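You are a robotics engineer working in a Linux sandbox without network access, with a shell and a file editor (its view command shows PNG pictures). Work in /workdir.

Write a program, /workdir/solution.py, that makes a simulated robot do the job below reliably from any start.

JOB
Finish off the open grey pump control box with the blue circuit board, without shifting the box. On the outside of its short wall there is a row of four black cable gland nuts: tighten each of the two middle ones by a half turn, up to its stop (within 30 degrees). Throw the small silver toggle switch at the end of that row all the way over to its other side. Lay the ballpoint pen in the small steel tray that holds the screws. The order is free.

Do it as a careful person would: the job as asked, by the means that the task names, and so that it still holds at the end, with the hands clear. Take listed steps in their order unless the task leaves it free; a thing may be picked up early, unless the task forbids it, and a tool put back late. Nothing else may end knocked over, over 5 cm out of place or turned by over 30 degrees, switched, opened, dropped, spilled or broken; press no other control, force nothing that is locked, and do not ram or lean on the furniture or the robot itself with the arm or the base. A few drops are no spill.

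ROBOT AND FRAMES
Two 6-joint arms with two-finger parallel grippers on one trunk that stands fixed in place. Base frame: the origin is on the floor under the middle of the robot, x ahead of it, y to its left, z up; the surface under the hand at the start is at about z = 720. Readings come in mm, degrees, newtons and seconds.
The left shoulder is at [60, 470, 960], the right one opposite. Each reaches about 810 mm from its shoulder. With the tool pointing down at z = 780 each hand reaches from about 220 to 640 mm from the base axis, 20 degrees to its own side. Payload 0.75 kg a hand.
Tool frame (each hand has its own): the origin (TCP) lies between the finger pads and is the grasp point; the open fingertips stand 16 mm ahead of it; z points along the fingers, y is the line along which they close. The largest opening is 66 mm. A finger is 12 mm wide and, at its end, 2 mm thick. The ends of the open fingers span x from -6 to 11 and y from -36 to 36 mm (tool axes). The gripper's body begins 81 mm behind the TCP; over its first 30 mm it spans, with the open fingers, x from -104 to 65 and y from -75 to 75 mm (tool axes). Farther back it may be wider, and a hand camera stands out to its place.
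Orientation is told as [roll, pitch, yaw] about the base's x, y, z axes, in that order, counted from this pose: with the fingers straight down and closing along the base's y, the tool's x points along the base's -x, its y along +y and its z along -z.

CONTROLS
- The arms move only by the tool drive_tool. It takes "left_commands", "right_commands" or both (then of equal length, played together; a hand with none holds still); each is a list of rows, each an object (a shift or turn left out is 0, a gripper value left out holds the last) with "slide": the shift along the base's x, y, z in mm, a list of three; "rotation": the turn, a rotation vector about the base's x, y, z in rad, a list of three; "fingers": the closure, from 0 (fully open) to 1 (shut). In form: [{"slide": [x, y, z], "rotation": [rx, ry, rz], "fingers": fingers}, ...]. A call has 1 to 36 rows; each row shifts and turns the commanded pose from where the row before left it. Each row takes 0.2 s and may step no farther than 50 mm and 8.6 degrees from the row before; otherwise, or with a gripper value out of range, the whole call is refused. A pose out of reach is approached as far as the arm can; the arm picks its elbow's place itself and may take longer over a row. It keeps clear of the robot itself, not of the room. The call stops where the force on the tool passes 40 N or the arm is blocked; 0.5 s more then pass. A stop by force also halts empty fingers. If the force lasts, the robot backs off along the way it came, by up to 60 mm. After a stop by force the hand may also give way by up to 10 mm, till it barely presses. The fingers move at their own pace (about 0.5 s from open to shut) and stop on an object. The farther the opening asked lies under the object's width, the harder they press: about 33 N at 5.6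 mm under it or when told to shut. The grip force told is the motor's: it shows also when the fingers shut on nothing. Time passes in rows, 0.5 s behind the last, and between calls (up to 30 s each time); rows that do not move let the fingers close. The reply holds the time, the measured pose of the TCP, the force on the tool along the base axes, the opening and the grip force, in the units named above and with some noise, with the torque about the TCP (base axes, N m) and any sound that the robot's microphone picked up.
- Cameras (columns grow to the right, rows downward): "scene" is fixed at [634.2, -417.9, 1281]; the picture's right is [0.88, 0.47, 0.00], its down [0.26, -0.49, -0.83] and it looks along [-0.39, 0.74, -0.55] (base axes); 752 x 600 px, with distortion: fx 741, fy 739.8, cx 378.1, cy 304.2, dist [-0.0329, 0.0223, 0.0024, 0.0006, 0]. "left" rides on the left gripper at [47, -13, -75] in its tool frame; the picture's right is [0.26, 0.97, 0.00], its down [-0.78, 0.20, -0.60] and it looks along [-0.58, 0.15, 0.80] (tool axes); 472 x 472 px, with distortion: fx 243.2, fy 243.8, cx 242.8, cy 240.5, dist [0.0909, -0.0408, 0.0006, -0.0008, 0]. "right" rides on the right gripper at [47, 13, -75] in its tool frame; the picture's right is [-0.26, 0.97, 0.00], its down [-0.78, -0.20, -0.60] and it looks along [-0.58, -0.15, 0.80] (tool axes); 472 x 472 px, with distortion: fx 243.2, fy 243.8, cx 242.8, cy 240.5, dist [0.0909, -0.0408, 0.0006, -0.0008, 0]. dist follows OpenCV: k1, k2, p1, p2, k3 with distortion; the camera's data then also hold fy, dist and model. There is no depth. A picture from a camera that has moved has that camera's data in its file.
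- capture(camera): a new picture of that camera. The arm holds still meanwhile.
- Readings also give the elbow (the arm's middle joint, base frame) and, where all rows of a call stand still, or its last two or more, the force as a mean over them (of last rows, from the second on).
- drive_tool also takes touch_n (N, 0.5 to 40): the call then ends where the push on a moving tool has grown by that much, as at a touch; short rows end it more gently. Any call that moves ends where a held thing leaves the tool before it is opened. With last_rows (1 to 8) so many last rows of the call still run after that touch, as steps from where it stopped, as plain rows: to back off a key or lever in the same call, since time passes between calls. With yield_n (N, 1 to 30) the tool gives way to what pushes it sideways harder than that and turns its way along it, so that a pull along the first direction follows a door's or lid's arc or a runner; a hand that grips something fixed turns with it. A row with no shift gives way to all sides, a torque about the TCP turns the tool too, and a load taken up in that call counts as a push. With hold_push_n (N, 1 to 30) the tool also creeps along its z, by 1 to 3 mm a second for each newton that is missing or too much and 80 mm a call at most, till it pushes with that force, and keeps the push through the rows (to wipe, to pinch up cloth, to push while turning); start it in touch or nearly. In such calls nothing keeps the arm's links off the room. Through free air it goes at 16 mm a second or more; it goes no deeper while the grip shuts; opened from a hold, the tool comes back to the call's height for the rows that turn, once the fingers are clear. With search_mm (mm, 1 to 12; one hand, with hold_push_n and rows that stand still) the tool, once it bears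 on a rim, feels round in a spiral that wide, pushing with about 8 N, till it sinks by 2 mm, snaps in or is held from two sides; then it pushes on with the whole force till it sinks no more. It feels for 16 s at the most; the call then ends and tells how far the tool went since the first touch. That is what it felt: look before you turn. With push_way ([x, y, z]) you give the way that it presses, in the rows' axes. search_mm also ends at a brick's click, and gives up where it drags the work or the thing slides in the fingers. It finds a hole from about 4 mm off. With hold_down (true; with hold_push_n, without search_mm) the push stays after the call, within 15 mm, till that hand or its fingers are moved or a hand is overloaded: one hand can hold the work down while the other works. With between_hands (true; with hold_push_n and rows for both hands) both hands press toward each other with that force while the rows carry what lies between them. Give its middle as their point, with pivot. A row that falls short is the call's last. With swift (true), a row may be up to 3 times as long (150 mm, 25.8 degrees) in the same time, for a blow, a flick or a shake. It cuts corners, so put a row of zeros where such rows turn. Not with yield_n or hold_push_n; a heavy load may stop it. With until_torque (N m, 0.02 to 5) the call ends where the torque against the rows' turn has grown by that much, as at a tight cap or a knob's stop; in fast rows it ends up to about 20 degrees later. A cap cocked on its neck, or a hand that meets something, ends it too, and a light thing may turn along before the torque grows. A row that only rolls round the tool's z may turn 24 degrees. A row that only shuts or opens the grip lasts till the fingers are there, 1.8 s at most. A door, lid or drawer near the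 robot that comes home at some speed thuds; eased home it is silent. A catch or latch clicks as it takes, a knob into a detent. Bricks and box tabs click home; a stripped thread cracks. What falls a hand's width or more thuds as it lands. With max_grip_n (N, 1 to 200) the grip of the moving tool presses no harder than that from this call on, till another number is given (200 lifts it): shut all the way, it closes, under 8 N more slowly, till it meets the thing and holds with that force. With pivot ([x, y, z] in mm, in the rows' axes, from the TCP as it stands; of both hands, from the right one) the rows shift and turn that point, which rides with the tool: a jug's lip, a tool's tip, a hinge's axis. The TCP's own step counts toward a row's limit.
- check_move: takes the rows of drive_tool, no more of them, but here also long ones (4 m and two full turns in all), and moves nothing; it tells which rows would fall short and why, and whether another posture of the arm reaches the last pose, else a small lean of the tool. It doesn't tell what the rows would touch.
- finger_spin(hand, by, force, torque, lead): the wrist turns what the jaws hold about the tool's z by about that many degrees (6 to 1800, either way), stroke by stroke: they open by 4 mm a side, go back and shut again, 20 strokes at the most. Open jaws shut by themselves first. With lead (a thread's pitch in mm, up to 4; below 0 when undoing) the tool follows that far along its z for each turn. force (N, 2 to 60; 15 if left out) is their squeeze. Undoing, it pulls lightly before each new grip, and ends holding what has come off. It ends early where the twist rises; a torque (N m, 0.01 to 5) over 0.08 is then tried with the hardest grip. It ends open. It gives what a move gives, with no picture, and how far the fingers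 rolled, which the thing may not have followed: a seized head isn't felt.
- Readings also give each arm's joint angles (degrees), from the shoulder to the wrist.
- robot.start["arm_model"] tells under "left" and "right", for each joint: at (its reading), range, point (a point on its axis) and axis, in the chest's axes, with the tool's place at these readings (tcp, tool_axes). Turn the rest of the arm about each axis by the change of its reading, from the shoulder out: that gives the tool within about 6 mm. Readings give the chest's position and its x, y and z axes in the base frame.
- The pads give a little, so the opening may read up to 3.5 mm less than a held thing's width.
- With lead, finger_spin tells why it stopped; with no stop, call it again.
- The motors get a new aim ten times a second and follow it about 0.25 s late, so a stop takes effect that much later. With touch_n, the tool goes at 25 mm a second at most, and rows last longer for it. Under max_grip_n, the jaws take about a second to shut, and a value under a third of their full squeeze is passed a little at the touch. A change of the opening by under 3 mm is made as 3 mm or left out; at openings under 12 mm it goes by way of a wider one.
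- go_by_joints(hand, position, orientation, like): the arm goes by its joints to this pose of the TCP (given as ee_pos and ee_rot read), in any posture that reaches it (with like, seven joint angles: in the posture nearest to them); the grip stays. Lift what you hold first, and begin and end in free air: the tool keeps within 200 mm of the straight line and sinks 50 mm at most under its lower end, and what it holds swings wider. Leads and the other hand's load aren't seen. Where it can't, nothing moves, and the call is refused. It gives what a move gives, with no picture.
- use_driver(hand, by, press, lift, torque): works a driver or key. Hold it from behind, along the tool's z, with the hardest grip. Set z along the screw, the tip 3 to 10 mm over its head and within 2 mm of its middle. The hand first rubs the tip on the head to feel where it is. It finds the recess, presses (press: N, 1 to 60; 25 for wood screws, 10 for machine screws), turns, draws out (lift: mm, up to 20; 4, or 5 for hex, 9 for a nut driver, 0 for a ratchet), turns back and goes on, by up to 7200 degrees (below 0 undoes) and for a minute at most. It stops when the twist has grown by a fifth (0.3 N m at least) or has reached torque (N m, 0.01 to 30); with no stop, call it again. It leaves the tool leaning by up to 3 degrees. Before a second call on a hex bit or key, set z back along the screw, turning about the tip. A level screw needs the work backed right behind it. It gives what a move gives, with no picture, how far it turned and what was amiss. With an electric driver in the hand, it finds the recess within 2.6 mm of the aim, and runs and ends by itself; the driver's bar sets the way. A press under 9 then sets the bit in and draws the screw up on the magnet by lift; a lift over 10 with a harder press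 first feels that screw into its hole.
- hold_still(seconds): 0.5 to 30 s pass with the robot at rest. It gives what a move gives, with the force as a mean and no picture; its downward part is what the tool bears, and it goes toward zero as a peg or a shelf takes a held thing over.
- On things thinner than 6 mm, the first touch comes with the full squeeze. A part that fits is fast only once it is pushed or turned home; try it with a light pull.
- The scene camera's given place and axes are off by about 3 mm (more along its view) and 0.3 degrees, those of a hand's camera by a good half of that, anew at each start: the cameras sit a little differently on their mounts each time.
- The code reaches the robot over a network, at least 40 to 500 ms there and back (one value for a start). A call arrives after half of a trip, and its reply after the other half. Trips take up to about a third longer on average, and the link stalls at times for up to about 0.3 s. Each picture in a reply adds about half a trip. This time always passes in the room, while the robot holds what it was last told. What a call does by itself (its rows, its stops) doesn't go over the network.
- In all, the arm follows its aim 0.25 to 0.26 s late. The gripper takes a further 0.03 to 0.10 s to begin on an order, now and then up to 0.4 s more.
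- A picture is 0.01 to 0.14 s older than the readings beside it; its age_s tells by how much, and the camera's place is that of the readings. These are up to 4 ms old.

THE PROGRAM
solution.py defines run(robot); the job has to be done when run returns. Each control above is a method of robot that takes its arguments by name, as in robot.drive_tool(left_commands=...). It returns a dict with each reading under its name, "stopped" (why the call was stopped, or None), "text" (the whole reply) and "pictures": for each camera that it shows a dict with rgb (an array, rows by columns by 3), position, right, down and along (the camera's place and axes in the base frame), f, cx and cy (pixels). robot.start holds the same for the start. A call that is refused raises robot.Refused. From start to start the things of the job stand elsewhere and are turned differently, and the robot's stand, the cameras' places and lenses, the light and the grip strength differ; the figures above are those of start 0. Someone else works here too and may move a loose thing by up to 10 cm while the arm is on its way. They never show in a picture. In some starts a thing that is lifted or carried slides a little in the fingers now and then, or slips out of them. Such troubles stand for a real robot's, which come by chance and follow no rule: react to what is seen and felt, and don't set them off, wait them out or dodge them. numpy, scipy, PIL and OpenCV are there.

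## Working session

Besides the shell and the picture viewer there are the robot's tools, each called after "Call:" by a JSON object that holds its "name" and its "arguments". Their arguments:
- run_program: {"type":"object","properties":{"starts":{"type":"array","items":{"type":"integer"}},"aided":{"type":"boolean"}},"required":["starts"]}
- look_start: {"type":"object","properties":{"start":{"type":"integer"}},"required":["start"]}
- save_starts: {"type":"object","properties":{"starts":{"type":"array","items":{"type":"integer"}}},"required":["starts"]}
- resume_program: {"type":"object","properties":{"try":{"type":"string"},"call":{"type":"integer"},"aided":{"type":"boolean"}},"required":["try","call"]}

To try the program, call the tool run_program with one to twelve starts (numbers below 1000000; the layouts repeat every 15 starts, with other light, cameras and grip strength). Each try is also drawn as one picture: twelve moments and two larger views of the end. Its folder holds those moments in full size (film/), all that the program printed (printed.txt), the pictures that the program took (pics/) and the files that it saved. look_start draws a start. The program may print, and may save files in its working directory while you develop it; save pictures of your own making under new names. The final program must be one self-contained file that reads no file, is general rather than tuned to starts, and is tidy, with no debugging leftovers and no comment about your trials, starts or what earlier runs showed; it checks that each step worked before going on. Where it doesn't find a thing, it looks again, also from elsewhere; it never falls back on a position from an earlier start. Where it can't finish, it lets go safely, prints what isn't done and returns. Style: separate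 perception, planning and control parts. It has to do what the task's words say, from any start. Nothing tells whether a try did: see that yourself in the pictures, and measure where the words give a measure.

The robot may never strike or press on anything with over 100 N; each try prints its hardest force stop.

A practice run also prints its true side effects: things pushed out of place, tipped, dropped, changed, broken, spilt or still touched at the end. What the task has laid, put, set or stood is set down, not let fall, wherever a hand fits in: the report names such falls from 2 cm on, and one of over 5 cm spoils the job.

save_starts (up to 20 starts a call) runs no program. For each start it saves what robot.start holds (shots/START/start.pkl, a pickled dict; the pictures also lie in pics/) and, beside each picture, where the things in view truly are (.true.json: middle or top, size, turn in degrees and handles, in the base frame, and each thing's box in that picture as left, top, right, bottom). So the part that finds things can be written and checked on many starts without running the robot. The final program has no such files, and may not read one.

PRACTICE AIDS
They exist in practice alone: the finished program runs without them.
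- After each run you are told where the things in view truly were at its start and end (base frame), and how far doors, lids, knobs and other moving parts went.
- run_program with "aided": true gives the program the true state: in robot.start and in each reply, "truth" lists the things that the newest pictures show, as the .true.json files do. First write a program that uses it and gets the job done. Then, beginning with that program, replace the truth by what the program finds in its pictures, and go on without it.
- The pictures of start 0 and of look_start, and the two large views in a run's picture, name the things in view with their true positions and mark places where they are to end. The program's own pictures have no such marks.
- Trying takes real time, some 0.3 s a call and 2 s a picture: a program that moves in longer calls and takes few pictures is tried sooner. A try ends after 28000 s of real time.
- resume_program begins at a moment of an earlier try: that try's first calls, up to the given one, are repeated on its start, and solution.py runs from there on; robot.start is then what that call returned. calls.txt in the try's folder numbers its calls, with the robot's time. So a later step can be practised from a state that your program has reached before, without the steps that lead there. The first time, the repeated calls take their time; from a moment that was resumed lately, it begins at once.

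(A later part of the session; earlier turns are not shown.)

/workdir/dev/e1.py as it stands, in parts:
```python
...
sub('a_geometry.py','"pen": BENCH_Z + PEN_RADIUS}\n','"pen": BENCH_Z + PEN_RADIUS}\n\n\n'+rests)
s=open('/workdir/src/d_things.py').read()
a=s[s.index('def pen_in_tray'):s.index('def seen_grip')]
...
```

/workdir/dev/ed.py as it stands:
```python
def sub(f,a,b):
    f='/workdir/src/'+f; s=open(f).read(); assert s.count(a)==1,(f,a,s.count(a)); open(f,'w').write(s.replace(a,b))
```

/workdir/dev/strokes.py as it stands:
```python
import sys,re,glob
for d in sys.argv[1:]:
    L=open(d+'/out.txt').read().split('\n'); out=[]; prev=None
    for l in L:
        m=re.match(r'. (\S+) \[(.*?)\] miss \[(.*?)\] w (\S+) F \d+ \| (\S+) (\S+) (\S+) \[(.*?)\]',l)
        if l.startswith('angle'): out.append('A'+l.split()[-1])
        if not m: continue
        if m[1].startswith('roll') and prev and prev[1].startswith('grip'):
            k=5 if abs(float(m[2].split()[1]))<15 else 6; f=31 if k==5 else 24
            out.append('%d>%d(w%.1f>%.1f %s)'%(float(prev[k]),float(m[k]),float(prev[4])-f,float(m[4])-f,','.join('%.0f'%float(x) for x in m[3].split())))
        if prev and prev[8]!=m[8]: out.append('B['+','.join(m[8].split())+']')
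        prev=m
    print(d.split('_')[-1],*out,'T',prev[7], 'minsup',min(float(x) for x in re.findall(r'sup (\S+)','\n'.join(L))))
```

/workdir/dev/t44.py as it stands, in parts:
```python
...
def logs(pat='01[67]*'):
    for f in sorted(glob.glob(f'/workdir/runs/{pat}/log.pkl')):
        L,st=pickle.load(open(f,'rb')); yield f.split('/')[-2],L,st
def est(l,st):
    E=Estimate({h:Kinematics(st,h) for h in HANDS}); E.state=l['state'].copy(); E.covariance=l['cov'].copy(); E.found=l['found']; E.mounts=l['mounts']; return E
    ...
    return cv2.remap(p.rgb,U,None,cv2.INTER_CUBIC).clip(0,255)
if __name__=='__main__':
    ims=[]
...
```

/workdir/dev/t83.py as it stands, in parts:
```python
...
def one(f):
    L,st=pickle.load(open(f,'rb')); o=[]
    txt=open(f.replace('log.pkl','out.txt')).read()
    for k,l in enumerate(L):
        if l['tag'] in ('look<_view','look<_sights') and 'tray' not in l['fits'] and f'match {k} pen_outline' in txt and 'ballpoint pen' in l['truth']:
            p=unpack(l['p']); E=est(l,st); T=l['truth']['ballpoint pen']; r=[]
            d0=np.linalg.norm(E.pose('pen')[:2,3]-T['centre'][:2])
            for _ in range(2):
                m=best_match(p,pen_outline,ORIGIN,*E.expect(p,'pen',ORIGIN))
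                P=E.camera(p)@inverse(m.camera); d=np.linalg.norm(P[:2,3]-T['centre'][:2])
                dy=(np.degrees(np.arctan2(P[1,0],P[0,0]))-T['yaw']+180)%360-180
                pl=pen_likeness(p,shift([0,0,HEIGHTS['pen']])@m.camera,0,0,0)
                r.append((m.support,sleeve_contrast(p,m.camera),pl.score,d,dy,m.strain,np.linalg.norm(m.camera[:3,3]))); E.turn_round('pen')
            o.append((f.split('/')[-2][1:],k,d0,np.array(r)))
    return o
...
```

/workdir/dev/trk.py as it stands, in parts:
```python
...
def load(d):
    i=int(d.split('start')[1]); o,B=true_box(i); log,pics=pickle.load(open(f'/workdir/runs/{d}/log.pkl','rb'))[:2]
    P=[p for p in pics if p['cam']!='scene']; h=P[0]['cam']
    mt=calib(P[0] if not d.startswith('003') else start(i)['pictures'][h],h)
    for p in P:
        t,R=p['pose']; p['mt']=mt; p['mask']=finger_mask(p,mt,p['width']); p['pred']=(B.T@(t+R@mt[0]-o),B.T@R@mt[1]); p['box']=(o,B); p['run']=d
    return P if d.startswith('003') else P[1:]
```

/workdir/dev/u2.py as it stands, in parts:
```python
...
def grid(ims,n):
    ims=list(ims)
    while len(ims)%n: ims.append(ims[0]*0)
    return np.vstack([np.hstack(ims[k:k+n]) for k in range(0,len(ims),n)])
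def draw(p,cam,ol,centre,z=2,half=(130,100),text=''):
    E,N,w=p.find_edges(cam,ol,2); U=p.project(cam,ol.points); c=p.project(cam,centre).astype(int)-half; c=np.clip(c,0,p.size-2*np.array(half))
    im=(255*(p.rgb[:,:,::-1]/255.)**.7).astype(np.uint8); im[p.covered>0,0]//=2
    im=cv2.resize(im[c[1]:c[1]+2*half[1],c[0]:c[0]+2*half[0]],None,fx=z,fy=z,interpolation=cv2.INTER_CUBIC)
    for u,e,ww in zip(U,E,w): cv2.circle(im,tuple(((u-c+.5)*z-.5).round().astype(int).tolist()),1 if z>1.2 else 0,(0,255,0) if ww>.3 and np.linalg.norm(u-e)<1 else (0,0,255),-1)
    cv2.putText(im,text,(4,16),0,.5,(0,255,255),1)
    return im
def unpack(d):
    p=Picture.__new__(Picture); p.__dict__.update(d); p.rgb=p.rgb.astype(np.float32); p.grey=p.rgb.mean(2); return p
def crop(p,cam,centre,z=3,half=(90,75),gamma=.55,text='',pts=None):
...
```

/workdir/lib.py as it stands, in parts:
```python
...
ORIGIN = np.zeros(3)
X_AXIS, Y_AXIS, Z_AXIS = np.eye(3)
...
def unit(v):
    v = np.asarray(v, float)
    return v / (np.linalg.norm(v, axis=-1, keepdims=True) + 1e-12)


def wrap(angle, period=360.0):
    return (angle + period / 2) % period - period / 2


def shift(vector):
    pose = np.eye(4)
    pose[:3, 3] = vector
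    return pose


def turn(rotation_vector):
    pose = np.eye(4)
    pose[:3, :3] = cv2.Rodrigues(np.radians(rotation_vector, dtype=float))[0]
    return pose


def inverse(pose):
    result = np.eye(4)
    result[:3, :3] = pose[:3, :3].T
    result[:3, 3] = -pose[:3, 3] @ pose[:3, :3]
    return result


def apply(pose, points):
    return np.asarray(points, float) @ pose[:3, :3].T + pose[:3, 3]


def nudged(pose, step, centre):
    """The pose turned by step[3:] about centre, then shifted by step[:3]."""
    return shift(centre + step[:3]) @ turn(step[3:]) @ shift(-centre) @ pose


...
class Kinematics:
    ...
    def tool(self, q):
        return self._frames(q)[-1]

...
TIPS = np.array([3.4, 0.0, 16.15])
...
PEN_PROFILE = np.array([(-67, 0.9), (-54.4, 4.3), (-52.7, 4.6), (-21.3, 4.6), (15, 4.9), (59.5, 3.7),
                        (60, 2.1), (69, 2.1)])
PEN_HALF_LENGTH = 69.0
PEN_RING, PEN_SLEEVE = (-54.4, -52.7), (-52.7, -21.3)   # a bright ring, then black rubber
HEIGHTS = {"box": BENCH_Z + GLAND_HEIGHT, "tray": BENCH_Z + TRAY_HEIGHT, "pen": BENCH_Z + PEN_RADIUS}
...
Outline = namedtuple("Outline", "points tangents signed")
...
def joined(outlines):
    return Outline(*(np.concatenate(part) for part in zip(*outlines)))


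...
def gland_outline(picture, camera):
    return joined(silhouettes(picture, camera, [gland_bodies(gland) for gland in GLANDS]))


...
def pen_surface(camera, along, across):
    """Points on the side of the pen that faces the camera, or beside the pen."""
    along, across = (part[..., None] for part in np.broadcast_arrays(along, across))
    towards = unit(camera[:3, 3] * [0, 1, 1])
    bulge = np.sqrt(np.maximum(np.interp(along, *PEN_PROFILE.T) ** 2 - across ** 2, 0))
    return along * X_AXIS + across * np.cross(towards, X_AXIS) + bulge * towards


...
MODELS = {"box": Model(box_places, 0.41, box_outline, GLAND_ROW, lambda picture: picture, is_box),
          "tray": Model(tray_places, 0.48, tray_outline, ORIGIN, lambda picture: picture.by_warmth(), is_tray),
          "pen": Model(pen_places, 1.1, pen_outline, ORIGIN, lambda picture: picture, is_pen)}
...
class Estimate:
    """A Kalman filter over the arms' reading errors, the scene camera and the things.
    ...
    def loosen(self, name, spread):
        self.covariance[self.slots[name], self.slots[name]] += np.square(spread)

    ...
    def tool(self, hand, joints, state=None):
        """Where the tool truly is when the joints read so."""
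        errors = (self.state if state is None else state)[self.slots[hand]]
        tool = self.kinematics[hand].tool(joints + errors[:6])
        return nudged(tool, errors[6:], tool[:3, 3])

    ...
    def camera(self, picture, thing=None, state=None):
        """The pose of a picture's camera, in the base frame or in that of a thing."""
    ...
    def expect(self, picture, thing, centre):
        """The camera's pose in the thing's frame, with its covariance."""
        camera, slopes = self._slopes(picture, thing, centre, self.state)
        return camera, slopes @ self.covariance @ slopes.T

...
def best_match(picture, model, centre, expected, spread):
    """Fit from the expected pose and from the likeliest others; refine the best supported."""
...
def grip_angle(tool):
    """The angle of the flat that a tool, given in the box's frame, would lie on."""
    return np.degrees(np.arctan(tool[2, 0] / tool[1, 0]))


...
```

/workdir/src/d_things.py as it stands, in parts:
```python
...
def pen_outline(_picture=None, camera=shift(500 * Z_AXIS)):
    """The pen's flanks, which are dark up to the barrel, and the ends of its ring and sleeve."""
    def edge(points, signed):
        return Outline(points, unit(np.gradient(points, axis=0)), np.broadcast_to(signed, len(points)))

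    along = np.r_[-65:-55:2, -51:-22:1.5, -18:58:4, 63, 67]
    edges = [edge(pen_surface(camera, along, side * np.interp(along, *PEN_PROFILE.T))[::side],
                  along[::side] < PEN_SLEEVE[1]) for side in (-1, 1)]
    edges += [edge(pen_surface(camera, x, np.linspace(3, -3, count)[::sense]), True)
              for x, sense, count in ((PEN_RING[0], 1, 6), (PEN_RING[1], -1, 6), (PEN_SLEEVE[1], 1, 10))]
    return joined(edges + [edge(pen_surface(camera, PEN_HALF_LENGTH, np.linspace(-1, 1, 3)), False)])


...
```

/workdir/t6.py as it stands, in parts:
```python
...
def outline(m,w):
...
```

```bash
cd /workdir/dev; cat > t85.py <<'EOF'
from t44 import *
ims=[]
L,st=pickle.load(open('/workdir/runs/028_start222/log.pkl','rb'))
txt=open('/workdir/runs/028_start222/out.txt').read()
ks=[k for k,l in enumerate(L) if ('pen' in l['fits'] or 'tray' in l['fits'] or '_pick' in l['tag'])]
print([(k,L[k]['p']['name'][0],L[k]['tag'][5:],list(L[k]['fits'])) for k in ks][:14])
for k in ks[:12]:
    l=L[k]; p=unpack(l['p']); E=est(l,st)
    th='tray' if 'tray' in l['fits'] else 'pen'
    cam=l['fits'].get(th,E.camera(p,th))
    ims.append(draw(p,cam,MODELS[th].outline(p,cam),np.zeros(3),.8,(230,230),'%d %s'%(k,th)))
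cv2.imwrite('/workdir/v/t85.png',grid(ims,4))
EOF
python3 t85.py; grep -n -E "look .* (pen|tray)|_pick|FAIL" /workdir/runs/028_start222/out.txt | head -34 | cut -c1-190 | sed 's/| 179.9 180.0 25.0 \[[^]]*\]//'
```

```text
[(2, 's', 't__<run', ['box', 'tray', 'pen']), (40, 'l', '_sights', ['tray']), (42, 'r', '_sights', ['pen']), (43, 'r', '_sights', ['tray']), (45, 'r', '_sights', ['pen']), (46, 'r', '_pick', []), (47, 'l', '_sights', ['tray']), (49, 'r', '_sights', ['pen']), (50, 'r', '_sights', ['tray']), (52, 'r', '_sights', ['pen']), (53, 'r', '_pick', ['pen']), (54, 'r', '_pick', ['pen']), (55, 'l', '_sights', ['tray']), (56, 'l', '_sights', ['tray'])]
6:look 2 scene tray [ 0.2 -1.7 2. 0.3 0. -1.1] sup 0.98 strain 0.6
8:look 2 scene pen [-1.8 2.3 0.2 0. 0. 0.5] sup 0.7 strain 0.0
178:look 40 left tray [ 0.1 -1.9 -0.5 -0.2 -0.2 0.2] sup 0.93 strain 0.2
184:look 42 right pen [-13.9 -10.8 -35. 1.4 3.6 2.2] sup 0.68 strain 4.7
187:look 43 right tray [ 8.8 -0.6 16.7 7.5 -1. 0.2] sup 0.51 strain 11.8
192:look 45 right pen [ 6.1 -5.6 2. -0.8 -0.8 0.8] sup 0.62 strain 2.7
193:r travel<_pick [314.6 -53.6 764.4] miss [ 0.1 0.2 -0.9] w 25.9 F 5 
195:FAIL the pen is not seen where it should be
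199:look 47 left tray [ 6.7 29.1 0. 0.1 -0.7 -3.6] sup 0.95 strain 0.5
205:look 49 right pen [ -6.6 -10.6 1.3 -1.4 0.9 -1.3] sup 0.65 strain 2.5
208:look 50 right tray [ 1.2 -16.3 10.5 -1.3 -1.2 3.5] sup 0.57 strain 8.3
213:look 52 right pen [ 3.8 12.8 0.5 -0.1 0. 1. ] sup 0.65 strain 0.1
214:r travel<_pick [333. -69.6 765.8] miss [-0.9 -1.5 0.3] w 25.9 F 11 
216:look 53 right pen [ 3.1 9.3 0.7 -0.1 0.1 0.8] sup 0.59 strain 0.1
217:r move<_pick [343.1 -70.3 739.4] miss [ 0.2 0.2 -1.4] w 25.9 F 2 
219:look 54 right pen [ 0.4 4. -0.1 0. 0.2 0.1] sup 0.51 strain 0.1
220:r settle<_pick [347.4 -72.4 739.5] miss [0.9 0.2 0.2] w 25.9 F 4 
221:r move<_pick [348.2 -69.6 720. ] miss [ 0.5 -0.2 -0.6] w 25.9 F 5 
222:r relax<_pick [348.5 -69.7 720.1] miss [ 0.3 -0.2 0.1] w 25.9 F 1 
223:r grip<_pick [349.3 -70.5 720.2] miss [ 1.1 -0.9 0.2] w 14.1 F 4 
224:r move<_pick [348.3 -69.8 720. ] miss [ 0.6 -0.4 -0.6] w 14.1 F 4 
225:r relax<_pick [348.6 -69.8 720.2] miss [ 0.4 -0. 0.2] w 14.1 F 1 
226:r grip<_pick [348.6 -70.3 720.2] miss [ 0.3 -0.5 0.2] w 0.0 F 1 
227:r move<_pick [349.2 -70.2 755.3] miss [ 1.5 -0.8 -0.8] w 0.0 F 13 
228:FAIL it is not between the fingers
232:look 55 left tray [-0.9 0.4 -0.5 -0.1 0.1 -0.3] sup 0.95 strain 0.1
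235:look 56 left tray [ 0.1 -0.2 0. -0. -0. 0. ] sup 0.93 strain 0.1
248:look 57 left tray [-1. 0. -0.2 -0. 0.3 -0. ] sup 0.94 strain 0.3
260:look 58 left tray [ 1.1 -0. 0.3 -0.1 -0. 0. ] sup 0.93 strain 0.5
275:look 60 right pen [-10.2 -18.5 -8.6 0.1 0.9 -2.4] sup 0.65 strain 1.2
278:look 61 right tray [ 5.9 -0.5 17.4 -0.9 -2.8 1. ] sup 0.58 strain 11.8
283:look 63 right pen [ 0.5 6.9 -0.7 0.4 0. 0.8] sup 0.59 strain 3.3
284:r travel<_pick [339.3 -56.9 765.8] miss [-0.4 1.3 0.1] w 25.9 F 10 
286:look 64 right pen [10.6 5.9 0.2 -0. -0.1 -0.3] sup 0.52 strain 0.1
```

View /workdir/v/t85.png

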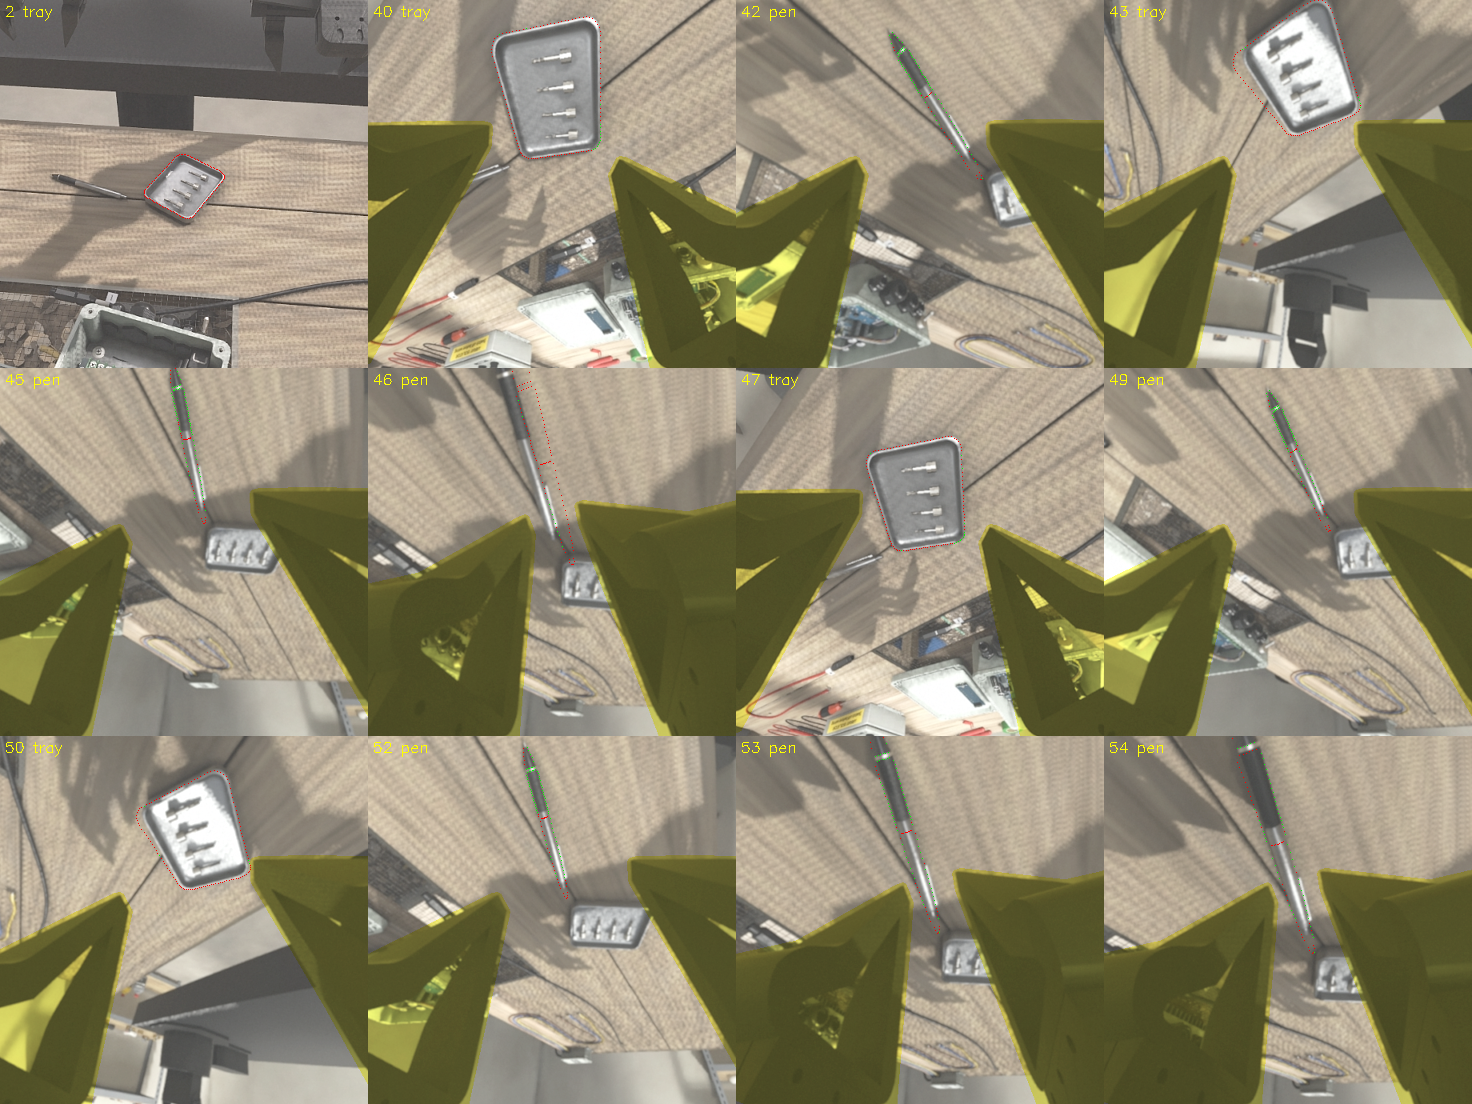

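```bash
cd /workdir/dev; cat > t86.py <<'EOF'
from t44 import *
np.set_printoptions(precision=1)
L,st=pickle.load(open('/workdir/runs/028_start222/log.pkl','rb'))
def TP(t,z): return shift([*t['centre'][:2],z])@turn(Z_AXIS*t['yaw'])
kf=max(k for k,l in enumerate(L) if '_lay' in l['tag']); EF=est(L[kf],st)
ims=[]
for k in (42,43,45,49,50,52,53,54):
    l=L[k]; p=unpack(l['p']); E=est(l,st); th=list(l['fits'])[0]; M=MODELS[th]
    T=TP(l['truth']['ballpoint pen' if th=='pen' else 'screw tray'],HEIGHTS[th])
    if th=='tray' and abs(wrap(E.state[37]-l['truth']['screw tray']['yaw']))>90: T=T@turn(Z_AXIS*180)
    ex,sp=E.expect(p,th,ORIGIN); fin=inverse(T)@EF.camera(p)
    m=best_match(M.prepare(p),M.outline,ORIGIN,fin,np.diag(np.square([12,12,12,3,3,3])))
    print(k,th,'exp',ex[:3,3],'sd',np.sqrt(np.diag(sp)),'fit',l['fits'][th][:3,3],'final',fin[:3,3],'refit',m.camera[:3,3],round(m.support,2), 'st',E.state[12:18])
    if k in(42,43,52,54):
        for cam in (l['fits'][th],m.camera): ims.append(draw(M.prepare(p),cam,M.outline(p,cam),np.array([-15.*(th=='pen'),0,0]),1.8,(110,110),'%d'%k))
print(EF.state[12:18])
cv2.imwrite('/workdir/v/t86.png',grid(ims,4))
EOF
python3 t86.py
```

```text
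42 pen exp [-36.5  27.1 203.2] sd [24.1 20.2 16.6  3.1  3.8  3.6] fit [-38.5  10.1 170.8] final [-46.3  23.4 176.1] refit [-45.7   0.9 166.7] 0.69 st [0. 0. 0. 0. 0. 0.]
43 tray exp [-74.2 -95.6 170.4] sd [14.  18.9  5.2  3.1  2.2  3.3] fit [ -67.8 -117.8  171.9] final [ -76.3 -100.3  177.4] refit [-67.5 -94.7 207. ] 0.87 st [-0.   2.7  2.3 -0.1 -1.1 -0.1]
45 pen exp [-79.9   9.6 192.7] sd [5.6 5.  3.7 1.1 1.4 1.1] fit [-76.5   5.6 193.3] final [-82.3  38.9 196.5] refit [-71.4  15.9 204. ] 0.65 st [-0.2  2.9  2.   7.7 -1.5  0.6]
49 pen exp [-41.8  18.  204.5] sd [12.4  9.8  8.8  1.9  2.3  1.8] fit [-44.6  13.4 205.9] final [-46.8  47.9 208. ] refit [-39.4  18.4 221.1] 0.65 st [-0.4  3.   1.5  6.9 -2.1  0.7]
50 tray exp [-74.2 -95.3 171.2] sd [11.1 13.5  5.8  1.3  1.2  3.2] fit [ -70.8 -112.1  182.3] final [ -76.3 -101.2  175.1] refit [-66.2 -97.1 205.5] 0.84 st [-0.8  2.9  1.4  5.2 -1.3  2.3]
52 pen exp [-80.2  10.4 192.2] sd [5.5 5.2 3.3 1.  1.  1.1] fit [-76.4  22.  192.7] final [-83.8  47.  185.8] refit [-87.4  26.  203.8] 0.7 st [-1.6  2.   1.2  4.7 -0.7 -0.2]
53 pen exp [-64.1  10.5 122.9] sd [1.9 2.2 3.  0.9 1.  0.5] fit [-60.9  19.1 123.7] final [-72.8  35.1 116.6] refit [-74.7  23.2 144.8] 0.64 st [-1.6  2.   1.1  4.6 -0.7 -0.1]
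54 pen exp [-58.3   9.9  96.3] sd [1.1 1.1 1.7 0.8 0.9 0.4] fit [-57.6  13.9  96.3] final [-71.1  25.9  89.3] refit [-65.2  17.5 118.8] 0.68 st [-1.5  2.   1.1  4.4 -0.6 -0.1]
[-1.5  2.   2.4  4.3 -1.8 -1.7]
```

View /workdir/v/t86.png

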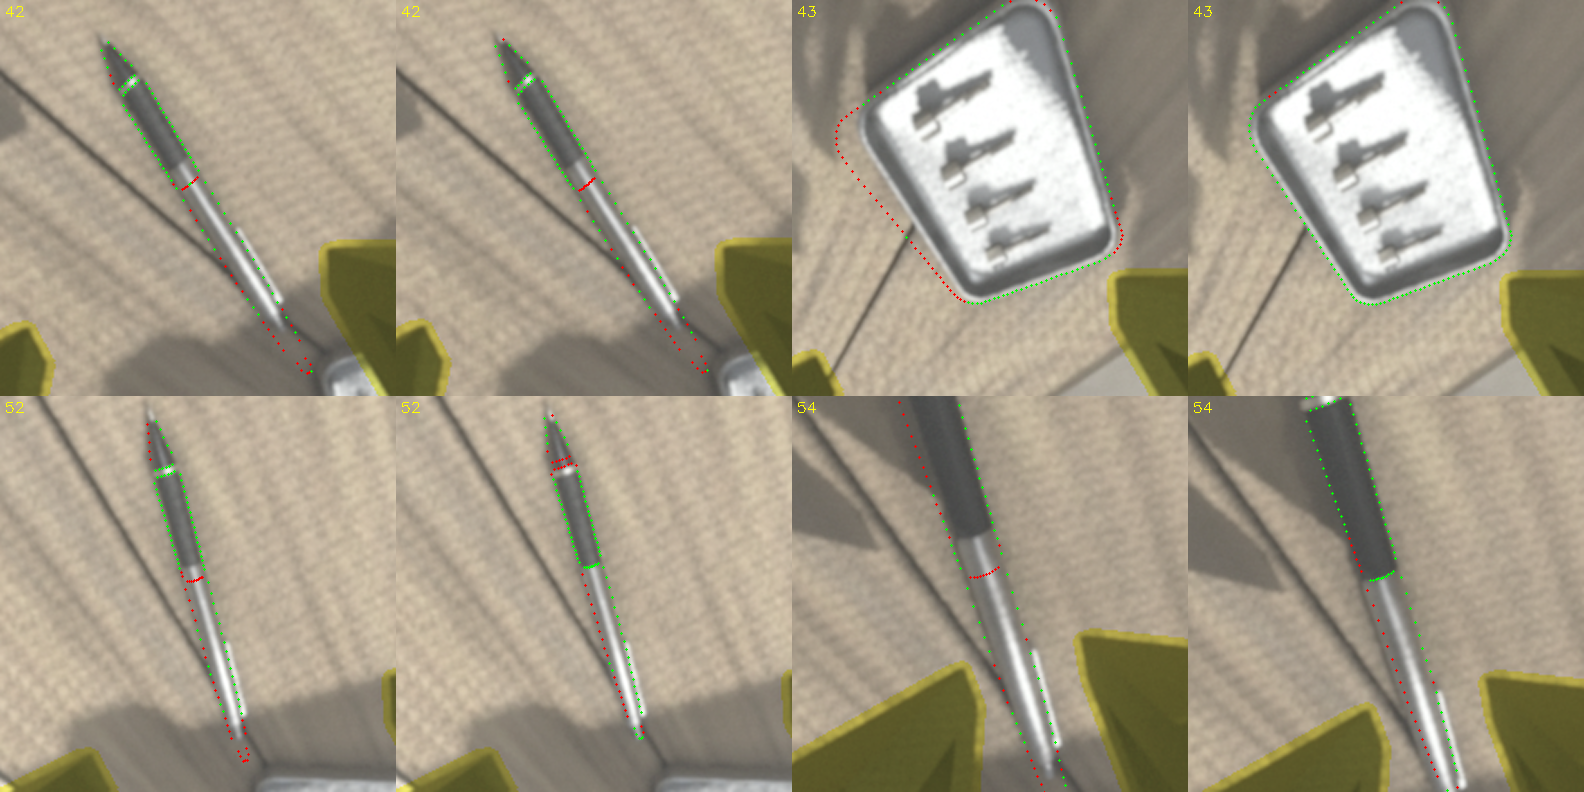

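```bash
cd /workdir/dev; cat > t87.py <<'EOF'
from t44 import *
from multiprocessing import Pool
cv2.setNumThreads(1)
def mk(nr,ns,nb,stp):
    def ol(_p=None,camera=None):
        def edge(points, signed): return Outline(points, unit(np.gradient(points, axis=0)), np.broadcast_to(signed, len(points)))
        along = np.r_[-65:-55:2, -51:-22:stp, -18:58:4, 63, 67]
        edges = [edge(pen_surface(camera, along, side * np.interp(along, *PEN_PROFILE.T))[::side], along[::side] < PEN_SLEEVE[1]) for side in (-1, 1)]
        edges += [edge(pen_surface(camera, x, np.linspace(3, -3, count)[::sense]), True) for x, sense, count in ((PEN_RING[0], 1, nr), (PEN_RING[1], -1, nr), (PEN_SLEEVE[1], 1, ns))]
        return joined(edges + [edge(pen_surface(camera, PEN_HALF_LENGTH, np.linspace(-1, 1, nb)), False)])
    return ol
V=[(6,10,3,1.5),(8,20,3,1.5),(8,20,6,2.),(10,26,8,2.)]
def one(f):
    L,st=pickle.load(open(f,'rb')); o=[]; rng=np.random.default_rng(len(L))
    txt=open(f.replace('log.pkl','out.txt')).read()
    if 'FAIL it is not' in txt and '222' not in f: return o
    ks=[k for k,l in enumerate(L) if l['tag'] in ('look<_view','look<_sights') and 'pen' in l['fits'] and L[min(k+1,len(L)-1)]['tag']=='look<_pick' and 'pen' in L[k+1]['fits']][-1:]
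    for k in ks+([42] if '222' in f else []):
        l=L[k]; p=unpack(l['p']); E=est(l,st); true=l['fits']['pen'] if k!=42 or '222' not in f else E.camera(p,'pen')
        E.loosen(p.name,Estimate.ARM_SPREAD); _,sp=E.expect(p,'pen',ORIGIN)
        for t in range(3):
            ex=nudged(true,.6*rng.multivariate_normal(np.zeros(6),sp),ORIGIN)
            o.append((f.split('/')[-2],k,[np.linalg.norm(best_match(p,mk(*v),ORIGIN,ex,sp).camera[:3,3])/np.linalg.norm(true[:3,3])-1 for v in V]))
    return o
if __name__=='__main__':
    R=sum(Pool(2).map(one,sorted(glob.glob('/workdir/runs/02[0125678]*/log.pkl')),1),[])
    A=np.array([r[2] for r in R]); print(len(A),(np.abs(A)>.03).sum(0),(np.abs(A)>.06).sum(0),np.median(np.abs(A),0)*100)
    for r in R:
        if np.abs(r[2]).max()>.06: print(r[0],r[1],np.array(r[2]))
EOF
time python3 t87.py
```

```text
132 [21 23 25 23] [10  5  5  4] [1.41 1.59 1.77 1.65]
022_start64 44 [ 0.11 -0.1   0.04  0.01]
022_start64 44 [-0.12  0.03 -0.13 -0.13]
022_start64 44 [ 0.1   0.01 -0.03  0.03]
022_start70 44 [-0.09 -0.   -0.    0.  ]
025_start102 43 [-0.17 -0.07 -0.07  0.01]
025_start108 45 [-0.08 -0.04 -0.09 -0.09]
025_start108 45 [-0.03 -0.08  0.   -0.  ]
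028_start213 44 [ 0.09  0.01 -0.04 -0.08]
028_start213 44 [-0.02  0.1   0.11  0.11]
028_start213 44 [ 0.03  0.11 -0.11 -0.01]
028_start222 42 [-0.14  0.05  0.05  0.05]
028_start222 42 [-0.13  0.05  0.05  0.04]
028_start222 42 [-0.16  0.04  0.04  0.06]
real	2m54.370s
user	5m27.457s
sys	0m2.315s
```

```bash
cd /workdir; python3 dev/strokes.py runs/028_start216 runs/028_start218 | cut -c1-900; grep -n -B7 -A4 "left the tool" runs/028_start218/out.txt | grep -v match | cut -c1-200 | head -34
```

```text
start216 0>25(w3.6>3.6 -0,-1,-0) 25>25(w18.3>18.3 -0,0,0) 20>80(w2.0>1.6 -2,0,1) B[1,0,0] 79>140(w2.0>1.3 -3,1,2) 138>180(w2.0>4.2 -2,0,2) B[2,0,0] A20 A19 0>15(w2.9>2.9 -2,1,3) 17>69(w2.6>4.5 1,-1,0) B[2,1,0] 69>69(w16.6>16.6 -1,1,-1) 69>81(w2.9>-1.0 -3,0,3) B[3,1,0] 81>135(w2.2>3.5 0,-1,0) B[3,1,1] B[3,1,0] A31 A31 135>136(w2.6>-4.2 -4,-0,3) 137>177(w2.6>4.5 1,-2,-0) A3 A4 T 25.0 minsup 0.32
start218 0>22(w3.3>3.0 -1,-0,0) 22>22(w17.9>17.9 -0,1,-0) 22>82(w1.9>2.2 -1,0,2) 82>82(w18.1>18.1 -0,0,-1) 81>142(w1.4>1.4 -1,0,1) 141>180(w2.2>4.1 -1,-0,2) A18 A19 0>27(w1.1>-4.0 -2,-1,2) 26>26(w3.8>-2.7 -3,-1,1) B[1,0,0] 28>18(w3.3>-8.1 -4,-1,3) B[2,0,0] 0>18(w-1.3>-4.8 0,0,4) 17>28(w4.6>0.6 -4,0,2) B[1,-1,0] B[2,-1,0] 28>78(w1.7>-1.3 -2,2,4) 79>135(w2.2>4.1 1,-2,-1) 135>135(w16.2>16.2 -0,2,1) 137>139(w2.2>-0.8 -2,0,2) A28 A26 139>139(w1.9>-10.8 -5,1,6) B[3,-1,0] 139>180(w2.2>4.4 1,-0,0) A7 A5 T 25.0 minsup 0.34
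111-r settle<_work [-18.3 36.2 1. ] miss [-0.4 0.3 0.8] w 40.5 F 16 | 180.0 28.7 -25.0 [1 0 0]
112-r roll_towards<_stroke [-18.5 36.3 1.3] miss [-0.1 0.1 0.2] w 40.5 F 5 | 180.0 28.7 -25.0 [1 0 0]
114-look 27 right box [ 0.4 0.3 -0.7 0.2 0.2 0.1] sup 0.58 strain 1.1
115-r settle<_stroke [-17.8 33.5 -1.2] miss [ 0.2 -2.2 -1.4] w 40.5 F 9 | 180.0 28.7 -25.0 [1 0 0]
116-r settle<_stroke [-17.8 35.7 0.3] miss [-0.1 0. 0.2] w 40.5 F 2 | 180.0 28.7 -25.0 [1 0 0]
117-r grip<_stroke [-18.8 36.2 1.9] miss [-1. 0.5 1.8] w 27.3 F 10 | 180.0 28.6 -25.0 [1 0 0]
118:r roll_towards<_stroke [-22.4 35.5 5.2] miss [-3.7 -0.7 3.4] w 15.9 F 7 | 180.0 18.6 -25.0 [1 0 0] stopped stopped in row 6 (right hand): the held thing left the tool; the commanded pose is now th
119-r grip<_stroke [-22.1 35.2 4.8] miss [-3.3 -1. 3. ] w 40.0 F 10 | 180.0 18.6 -25.0 [1 0 0]
121-look 28 right box [-0. -0.5 0.3 -0.1 -0.2 0.1] sup 0.62 strain 0.4
122-r settle<_work [-17. 36. 0.1] miss [ 1. 0.2 -0.2] w 40.0 F 5 | 180.0 18.6 -25.0 [1 0 0]
--
170-look 36 right box [-0.4 -0.2 0.5 0.2 -0.1 -0.1] sup 0.64 strain 0.3
171-r roll_towards<_stroke [-17.9 36.5 2.3] miss [-0.4 1.9 1.4] w 40.2 F 14 | 180.0 135.5 -25.0 [ 2 -1 0]
173-look 37 right box [ 0.2 0.2 -0.4 -0. 0.1 0.2] sup 0.7 strain 0.4
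174-r settle<_stroke [-17.6 36.1 0.5] miss [0.2 0.4 0.4] w 40.2 F 3 | 180.0 135.5 -25.0 [ 2 -1 0]
175-r grip<_stroke [-17.9 36.7 1.2] miss [-0.1 0.9 1.1] w 26.2 F 10 | 180.0 137.4 -25.0 [ 2 -1 0]
176:r roll_towards<_stroke [-20.4 36.6 3.2] miss [-2.5 0. 2.1] w 23.2 F 2 | 180.0 139.6 -25.0 [ 2 -1 0] stopped stopped in row 10 (right hand): the held thing left the tool; the commanded pose is now 
177-r grip<_stroke [-20.2 36.2 3.7] miss [-2.3 -0.3 2.5] w 40.0 F 7 | 180.0 139.6 -25.0 [ 2 -1 0]
179-look 38 right box [-0. -0.1 0. 0.1 -0. 0. ] sup 0.59 strain 0.2
180-r move<_work [-38.8 28.4 8.6] miss [-0.4 0.9 3.3] w 40.0 F 3 | 180.0 139.6 -25.0 [ 2 -1 0]
--
205-look 45 right box [-0.3 0.2 0. -0. 0. -0. ] sup 0.73 strain 0.2
206-r settle<_stroke [-19.3 36.8 1.9] miss [-1.4 1. 1.8] w 41.0 F 18 | 180.0 139.6 -25.0 [ 2 -1 0]
207-r settle<_stroke [-19.3 36.6 0.2] miss [-1.4 0.8 0.1] w 41.0 F 8 | 180.0 139.6 -25.0 [ 2 -1 0]
208-r settle<_stroke [-18.7 35.9 1.2] miss [-0.9 0.1 1.1] w 41.0 F 10 | 180.0 139.6 -25.0 [ 2 -1 0]
209-r settle<_stroke [-18.2 35.8 0.4] miss [-0.4 -0. 0.3] w 41.0 F 10 | 180.0 139.6 -25.0 [ 2 -1 0]
210-r grip<_stroke [-18. 36.3 1.4] miss [-0.2 0.5 1.3] w 25.9 F 9 | 180.0 139.7 -25.0 [ 2 -1 0]
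211:r roll_towards<_stroke [-22.9 36.8 7.1] miss [-4.9 0.6 5.8] w 13.2 F 8 | 180.0 139.5 -25.0 [ 3 -1 0] stopped stopped in row 12 (right hand): the held thing left the tool; the commanded pose is now
212-r grip<_stroke [-22.6 36.6 6.4] miss [-4.7 0.4 5. ] w 40.2 F 2 | 180.0 139.5 -25.0 [ 3 -1 0]
214-look 46 right box [-0.2 -0.8 0.2 0.1 -0.1 0.1] sup 0.64 strain 0.7
215-r settle<_work [-17.5 36.3 0.8] miss [0.7 0.4 0.5] w 40.2 F 16 | 180.0 139.5 -25.0 [ 3 -1 0]
```

```bash
cd /workdir/dev; python3 - <<'EOF'
from ed import sub
sub('d_things.py','((PEN_RING[0], 1, 6), (PEN_RING[1], -1, 6), (PEN_SLEEVE[1], 1, 10))','((PEN_RING[0], 1, 8), (PEN_RING[1], -1, 8), (PEN_SLEEVE[1], 1, 20))')
EOF
cat strokes.py; cat > t88.py <<'EOF'
from t44 import *
np.set_printoptions(precision=1)
ims=[]
for name,L,st in logs('02[0-8]*'):
    ks=[k for k,l in enumerate(L) if '_stroke' in l['tag'] and 'box' in l['fits']]
    o=[]
    for k in ks:
        l=L[k]; tool=l['fits']['box']@inverse(l['mounts'][l['p']['name']]); t=apply(tool,TIPS)
        if t[1]>20: o.append((k,np.degrees(np.arctan2(tool[1,2],tool[0,2])),-np.degrees(np.arcsin(tool[2,2])),grip_angle(tool)))
    if not o: continue
    o=np.array(o); txt=open(f'/workdir/runs/{name}/out.txt').read(); n=int(name.split('start')[1])
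    if n%15 in (6,8,13,4) or len(o)>12: print(name,n%15,L[int(o[0,0])]['p']['name'],'n',len(o)//2,'head %.0f dip %.0f'%tuple(o[:,1:3].mean(0)),'ang %.0f %.0f'%(o[:,3].min(),o[:,3].max()),L[int(o[0,0])]['p']['joints'].round(),txt.count('left the tool'))
    if name=='028_start218':
        for k in (23,24,25,26,27,28,45,46):
            l=L[k]; p=unpack(l['p']); cam=l['fits']['box']; ims.append(crop(p,cam,[-15,35.8,0],2,(95,95),.45,str(k),[gland_outline(p,cam).points[::2]]))
cv2.imwrite('/workdir/v/t88.png',grid(ims,4))
EOF
python3 t88.py
```

```text
import sys,re,glob
for d in sys.argv[1:]:
    L=open(d+'/out.txt').read().split('\n'); out=[]; prev=None
    for l in L:
        m=re.match(r'. (\S+) \[(.*?)\] miss \[(.*?)\] w (\S+) F \d+ \| (\S+) (\S+) (\S+) \[(.*?)\]',l)
        if l.startswith('angle'): out.append('A'+l.split()[-1])
        if not m: continue
        if m[1].startswith('roll') and prev and prev[1].startswith('grip'):
            k=5 if abs(float(m[2].split()[1]))<15 else 6; f=31 if k==5 else 24
            out.append('%d>%d(w%.1f>%.1f %s)'%(float(prev[k]),float(m[k]),float(prev[4])-f,float(m[4])-f,','.join('%.0f'%float(x) for x in m[3].split())))
        if prev and prev[8]!=m[8]: out.append('B['+','.join(m[8].split())+']')
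        prev=m
    print(d.split('_')[-1],*out,'T',prev[7], 'minsup',min(float(x) for x in re.findall(r'sup (\S+)','\n'.join(L))))
021_start64 4 left n 5 head -1 dip 29 ang -26 33 [ 45.  57.  74. -69.  62.  20.] 1
022_start64 4 left n 4 head 1 dip 29 ang -26 34 [ 45.  57.  76. -69.  62.  20.] 1
022_start66 6 right n 5 head 22 dip 32 ang -15 37 [ 52.  67.  52. -67.  73.  27.] 1
022_start68 8 right n 5 head 22 dip 31 ang -16 36 [ 52.  67.  52. -67.  73.  35.] 1
025_start103 13 right n 4 head 2 dip 28 ang -26 35 [ 57.  64.  60. -81.  55.  33.] 0
025_start109 4 left n 4 head 1 dip 29 ang -26 34 [ 44.  57.  75. -69.  62.  20.] 1
025_start73 13 right n 4 head 2 dip 29 ang -26 34 [ 57.  64.  60. -80.  55.  33.] 7
028_start214 4 left n 4 head 1 dip 29 ang -26 34 [ 44.  57.  76. -70.  62.  21.] 1
028_start216 6 right n 6 head 23 dip 32 ang -15 36 [ 52.  67.  51. -67.  73.  26.] 1
028_start218 8 right n 11 head 22 dip 32 ang -15 37 [ 52.  67.  52. -66.  73.  35.] 3
```

View /workdir/v/t88.png

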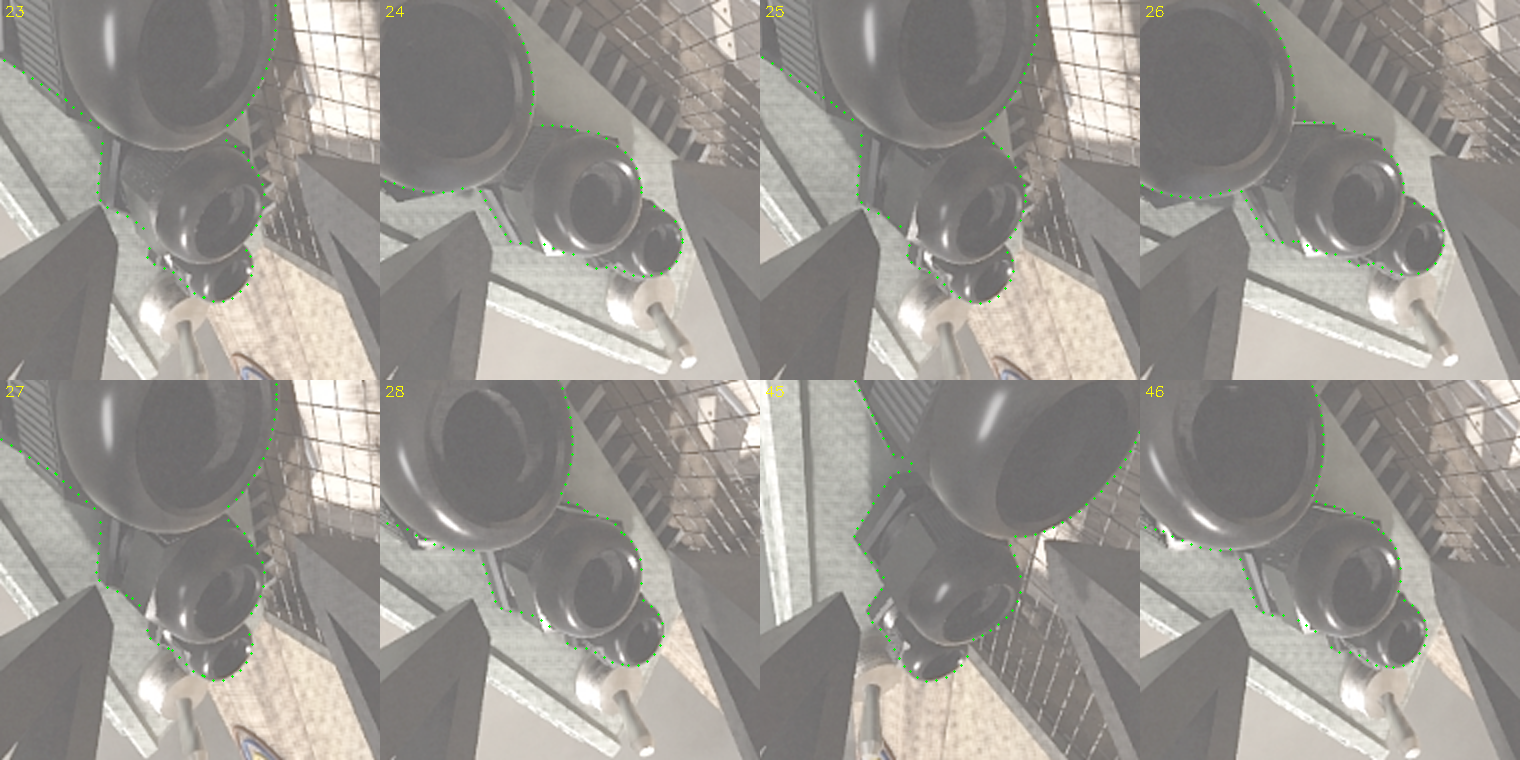

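```bash
cd /workdir; python3 dev/strokes.py runs/022_start66 runs/022_start68 $(ls -d runs/01[6789]_start{6,8,21,23,36,38,51,53} 2>/dev/null) | sed 's/B\[[^]]*\] //g' | cut -c1-560; sed -n 86,110p runs/028_start218/out.txt | grep -v match | cut -c1-130
```

```text
start66 0>25(w3.8>3.6 -0,-1,-0) 25>25(w18.4>18.4 -1,2,2) 25>80(w1.4>0.9 -2,0,1) 79>141(w2.1>2.1 -2,-0,1) 141>141(w18.2>18.2 -0,0,-0) 140>180(w1.6>3.6 -1,0,3) A20 A21 0>21(w2.2>-1.4 -3,0,3) 21>77(w2.2>4.1 -0,-1,0) 77>74(w1.9>-4.1 -3,-0,2) 74>133(w2.9>4.3 1,-1,-1) 133>133(w16.3>16.3 -0,0,-2) 134>180(w2.9>4.3 1,-1,-0) A9 A7 T 25.0 minsup 0.34
start68 0>26(w3.6>3.6 0,-1,-0) 26>26(w18.3>18.3 -0,2,2) 24>71(w1.3>1.0 -2,1,3) 71>138(w2.0>2.3 -2,0,0) 138>138(w18.3>18.3 -1,1,1) 138>180(w1.0>3.2 -2,1,2) A17 A19 0>15(w1.9>-2.2 -3,1,4) 18>30(w4.5>3.2 -0,-0,-0) 30>30(w16.3>16.3 -0,-2,-3) 30>88(w1.9>2.2 -1,-0,1) 88>88(w16.3>16.3 0,-1,-1) 88>148(w1.6>2.2 -2,-1,0) 148>148(w16.0>16.0 0,-1,-2) 148>180(w1.6>3.5 -2,-1,2) A6 A8 T 25.0 minsup 0.34
r settle<_stroke [-17.9 36. 0.8] miss [0. 0.2 0.7] w 38.9 F 6 | 180.0 0.0 -25.0 [0 0 0]
r grip<_stroke [-23. 37. 3.5] miss [-5.1 1.2 3.4] w 20.5 F 9 | 180.0 -0.0 -25.0 [0 0 0]
r grip<_stroke [-19.9 36.6 2.8] miss [-2. 0.8 2.7] w 40.0 F 3 | 180.0 -0.0 -25.0 [0 0 0]
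look 22 right box [-0.2 -0.3 0.2 0. 0.1 -0.1] sup 0.56 strain 0.4
r settle<_work [-18.8 35.9 0.3] miss [-0.8 0.1 0.1] w 40.0 F 1 | 180.0 -0.0 -25.0 [0 0 0]
r roll_towards<_stroke [-18.8 36. 0.4] miss [-0.1 0.1 0.2] w 40.0 F 2 | 180.0 -0.0 -25.0 [0 0 0]
look 23 right box [-0. 0.2 -0.2 0.1 0.1 0. ] sup 0.56 strain 0.4
r settle<_stroke [-18.1 35.7 0.6] miss [-0.3 -0.1 0.5] w 40.0 F 6 | 180.0 -0.0 -25.0 [0 0 0]
r grip<_stroke [-19.4 35.6 1.4] miss [-1.6 -0.1 1.3] w 25.1 F 19 | 180.0 -0.0 -25.0 [0 0 0]
r roll_towards<_stroke [-21.2 34.8 3.2] miss [-1.9 -0.7 1.8] w 20.0 F 13 | 180.0 27.2 -25.0 [0 0 0]
r grip<_stroke [-20.4 35.4 3. ] miss [-1. -0.1 1.6] w 40.0 F 5 | 180.0 27.2 -25.0 [0 0 0]
look 24 right box [-0.4 -0.3 0.6 -0.3 -0.2 -0.1] sup 0.63 strain 1.2
r settle<_work [-18.9 36.3 0.4] miss [-0.9 0.4 0.2] w 40.0 F 12 | 180.0 27.2 -25.0 [0 0 0]
r roll_towards<_stroke [-19.3 37.1 0.8] miss [-0.5 0.7 0.3] w 40.0 F 11 | 180.0 27.2 -25.0 [0 0 0]
look 25 right box [ 0.4 0.2 -0.5 0.2 0.2 0. ] sup 0.55 strain 0.7
r settle<_stroke [-17.9 36. 0.3] miss [-0.5 0.5 0.4] w 40.0 F 16 | 180.0 27.2 -25.0 [0 0 0]
r grip<_stroke [-17.4 35.9 1.7] miss [-0. 0.3 1.8] w 27.8 F 5 | 180.0 26.8 -25.0 [0 0 0]
r roll_towards<_stroke [-20.5 34.8 2.7] miss [-3.1 -1. 1.1] w 21.3 F 8 | 180.0 26.4 -25.0 [1 0 0]
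r grip<_stroke [-18.2 35.6 2.2] miss [-0.7 -0.2 0.6] w 40.5 F 3 | 180.0 28.7 -25.0 [1 0 0]
look 26 right box [-0.8 -0.4 0.7 -0.2 -0.2 -0. ] sup 0.65 strain 1.2Traceback (most recent call last):
  File "/workdir/dev/strokes.py", line 13, in <module>
    print(d.split('_')[-1],*out,'T',prev[7], 'minsup',min(float(x) for x in re.findall(r'sup (\S+)','\n'.join(L))))
                                    ~~~~^^^
TypeError: 'NoneType' object is not subscriptable
```

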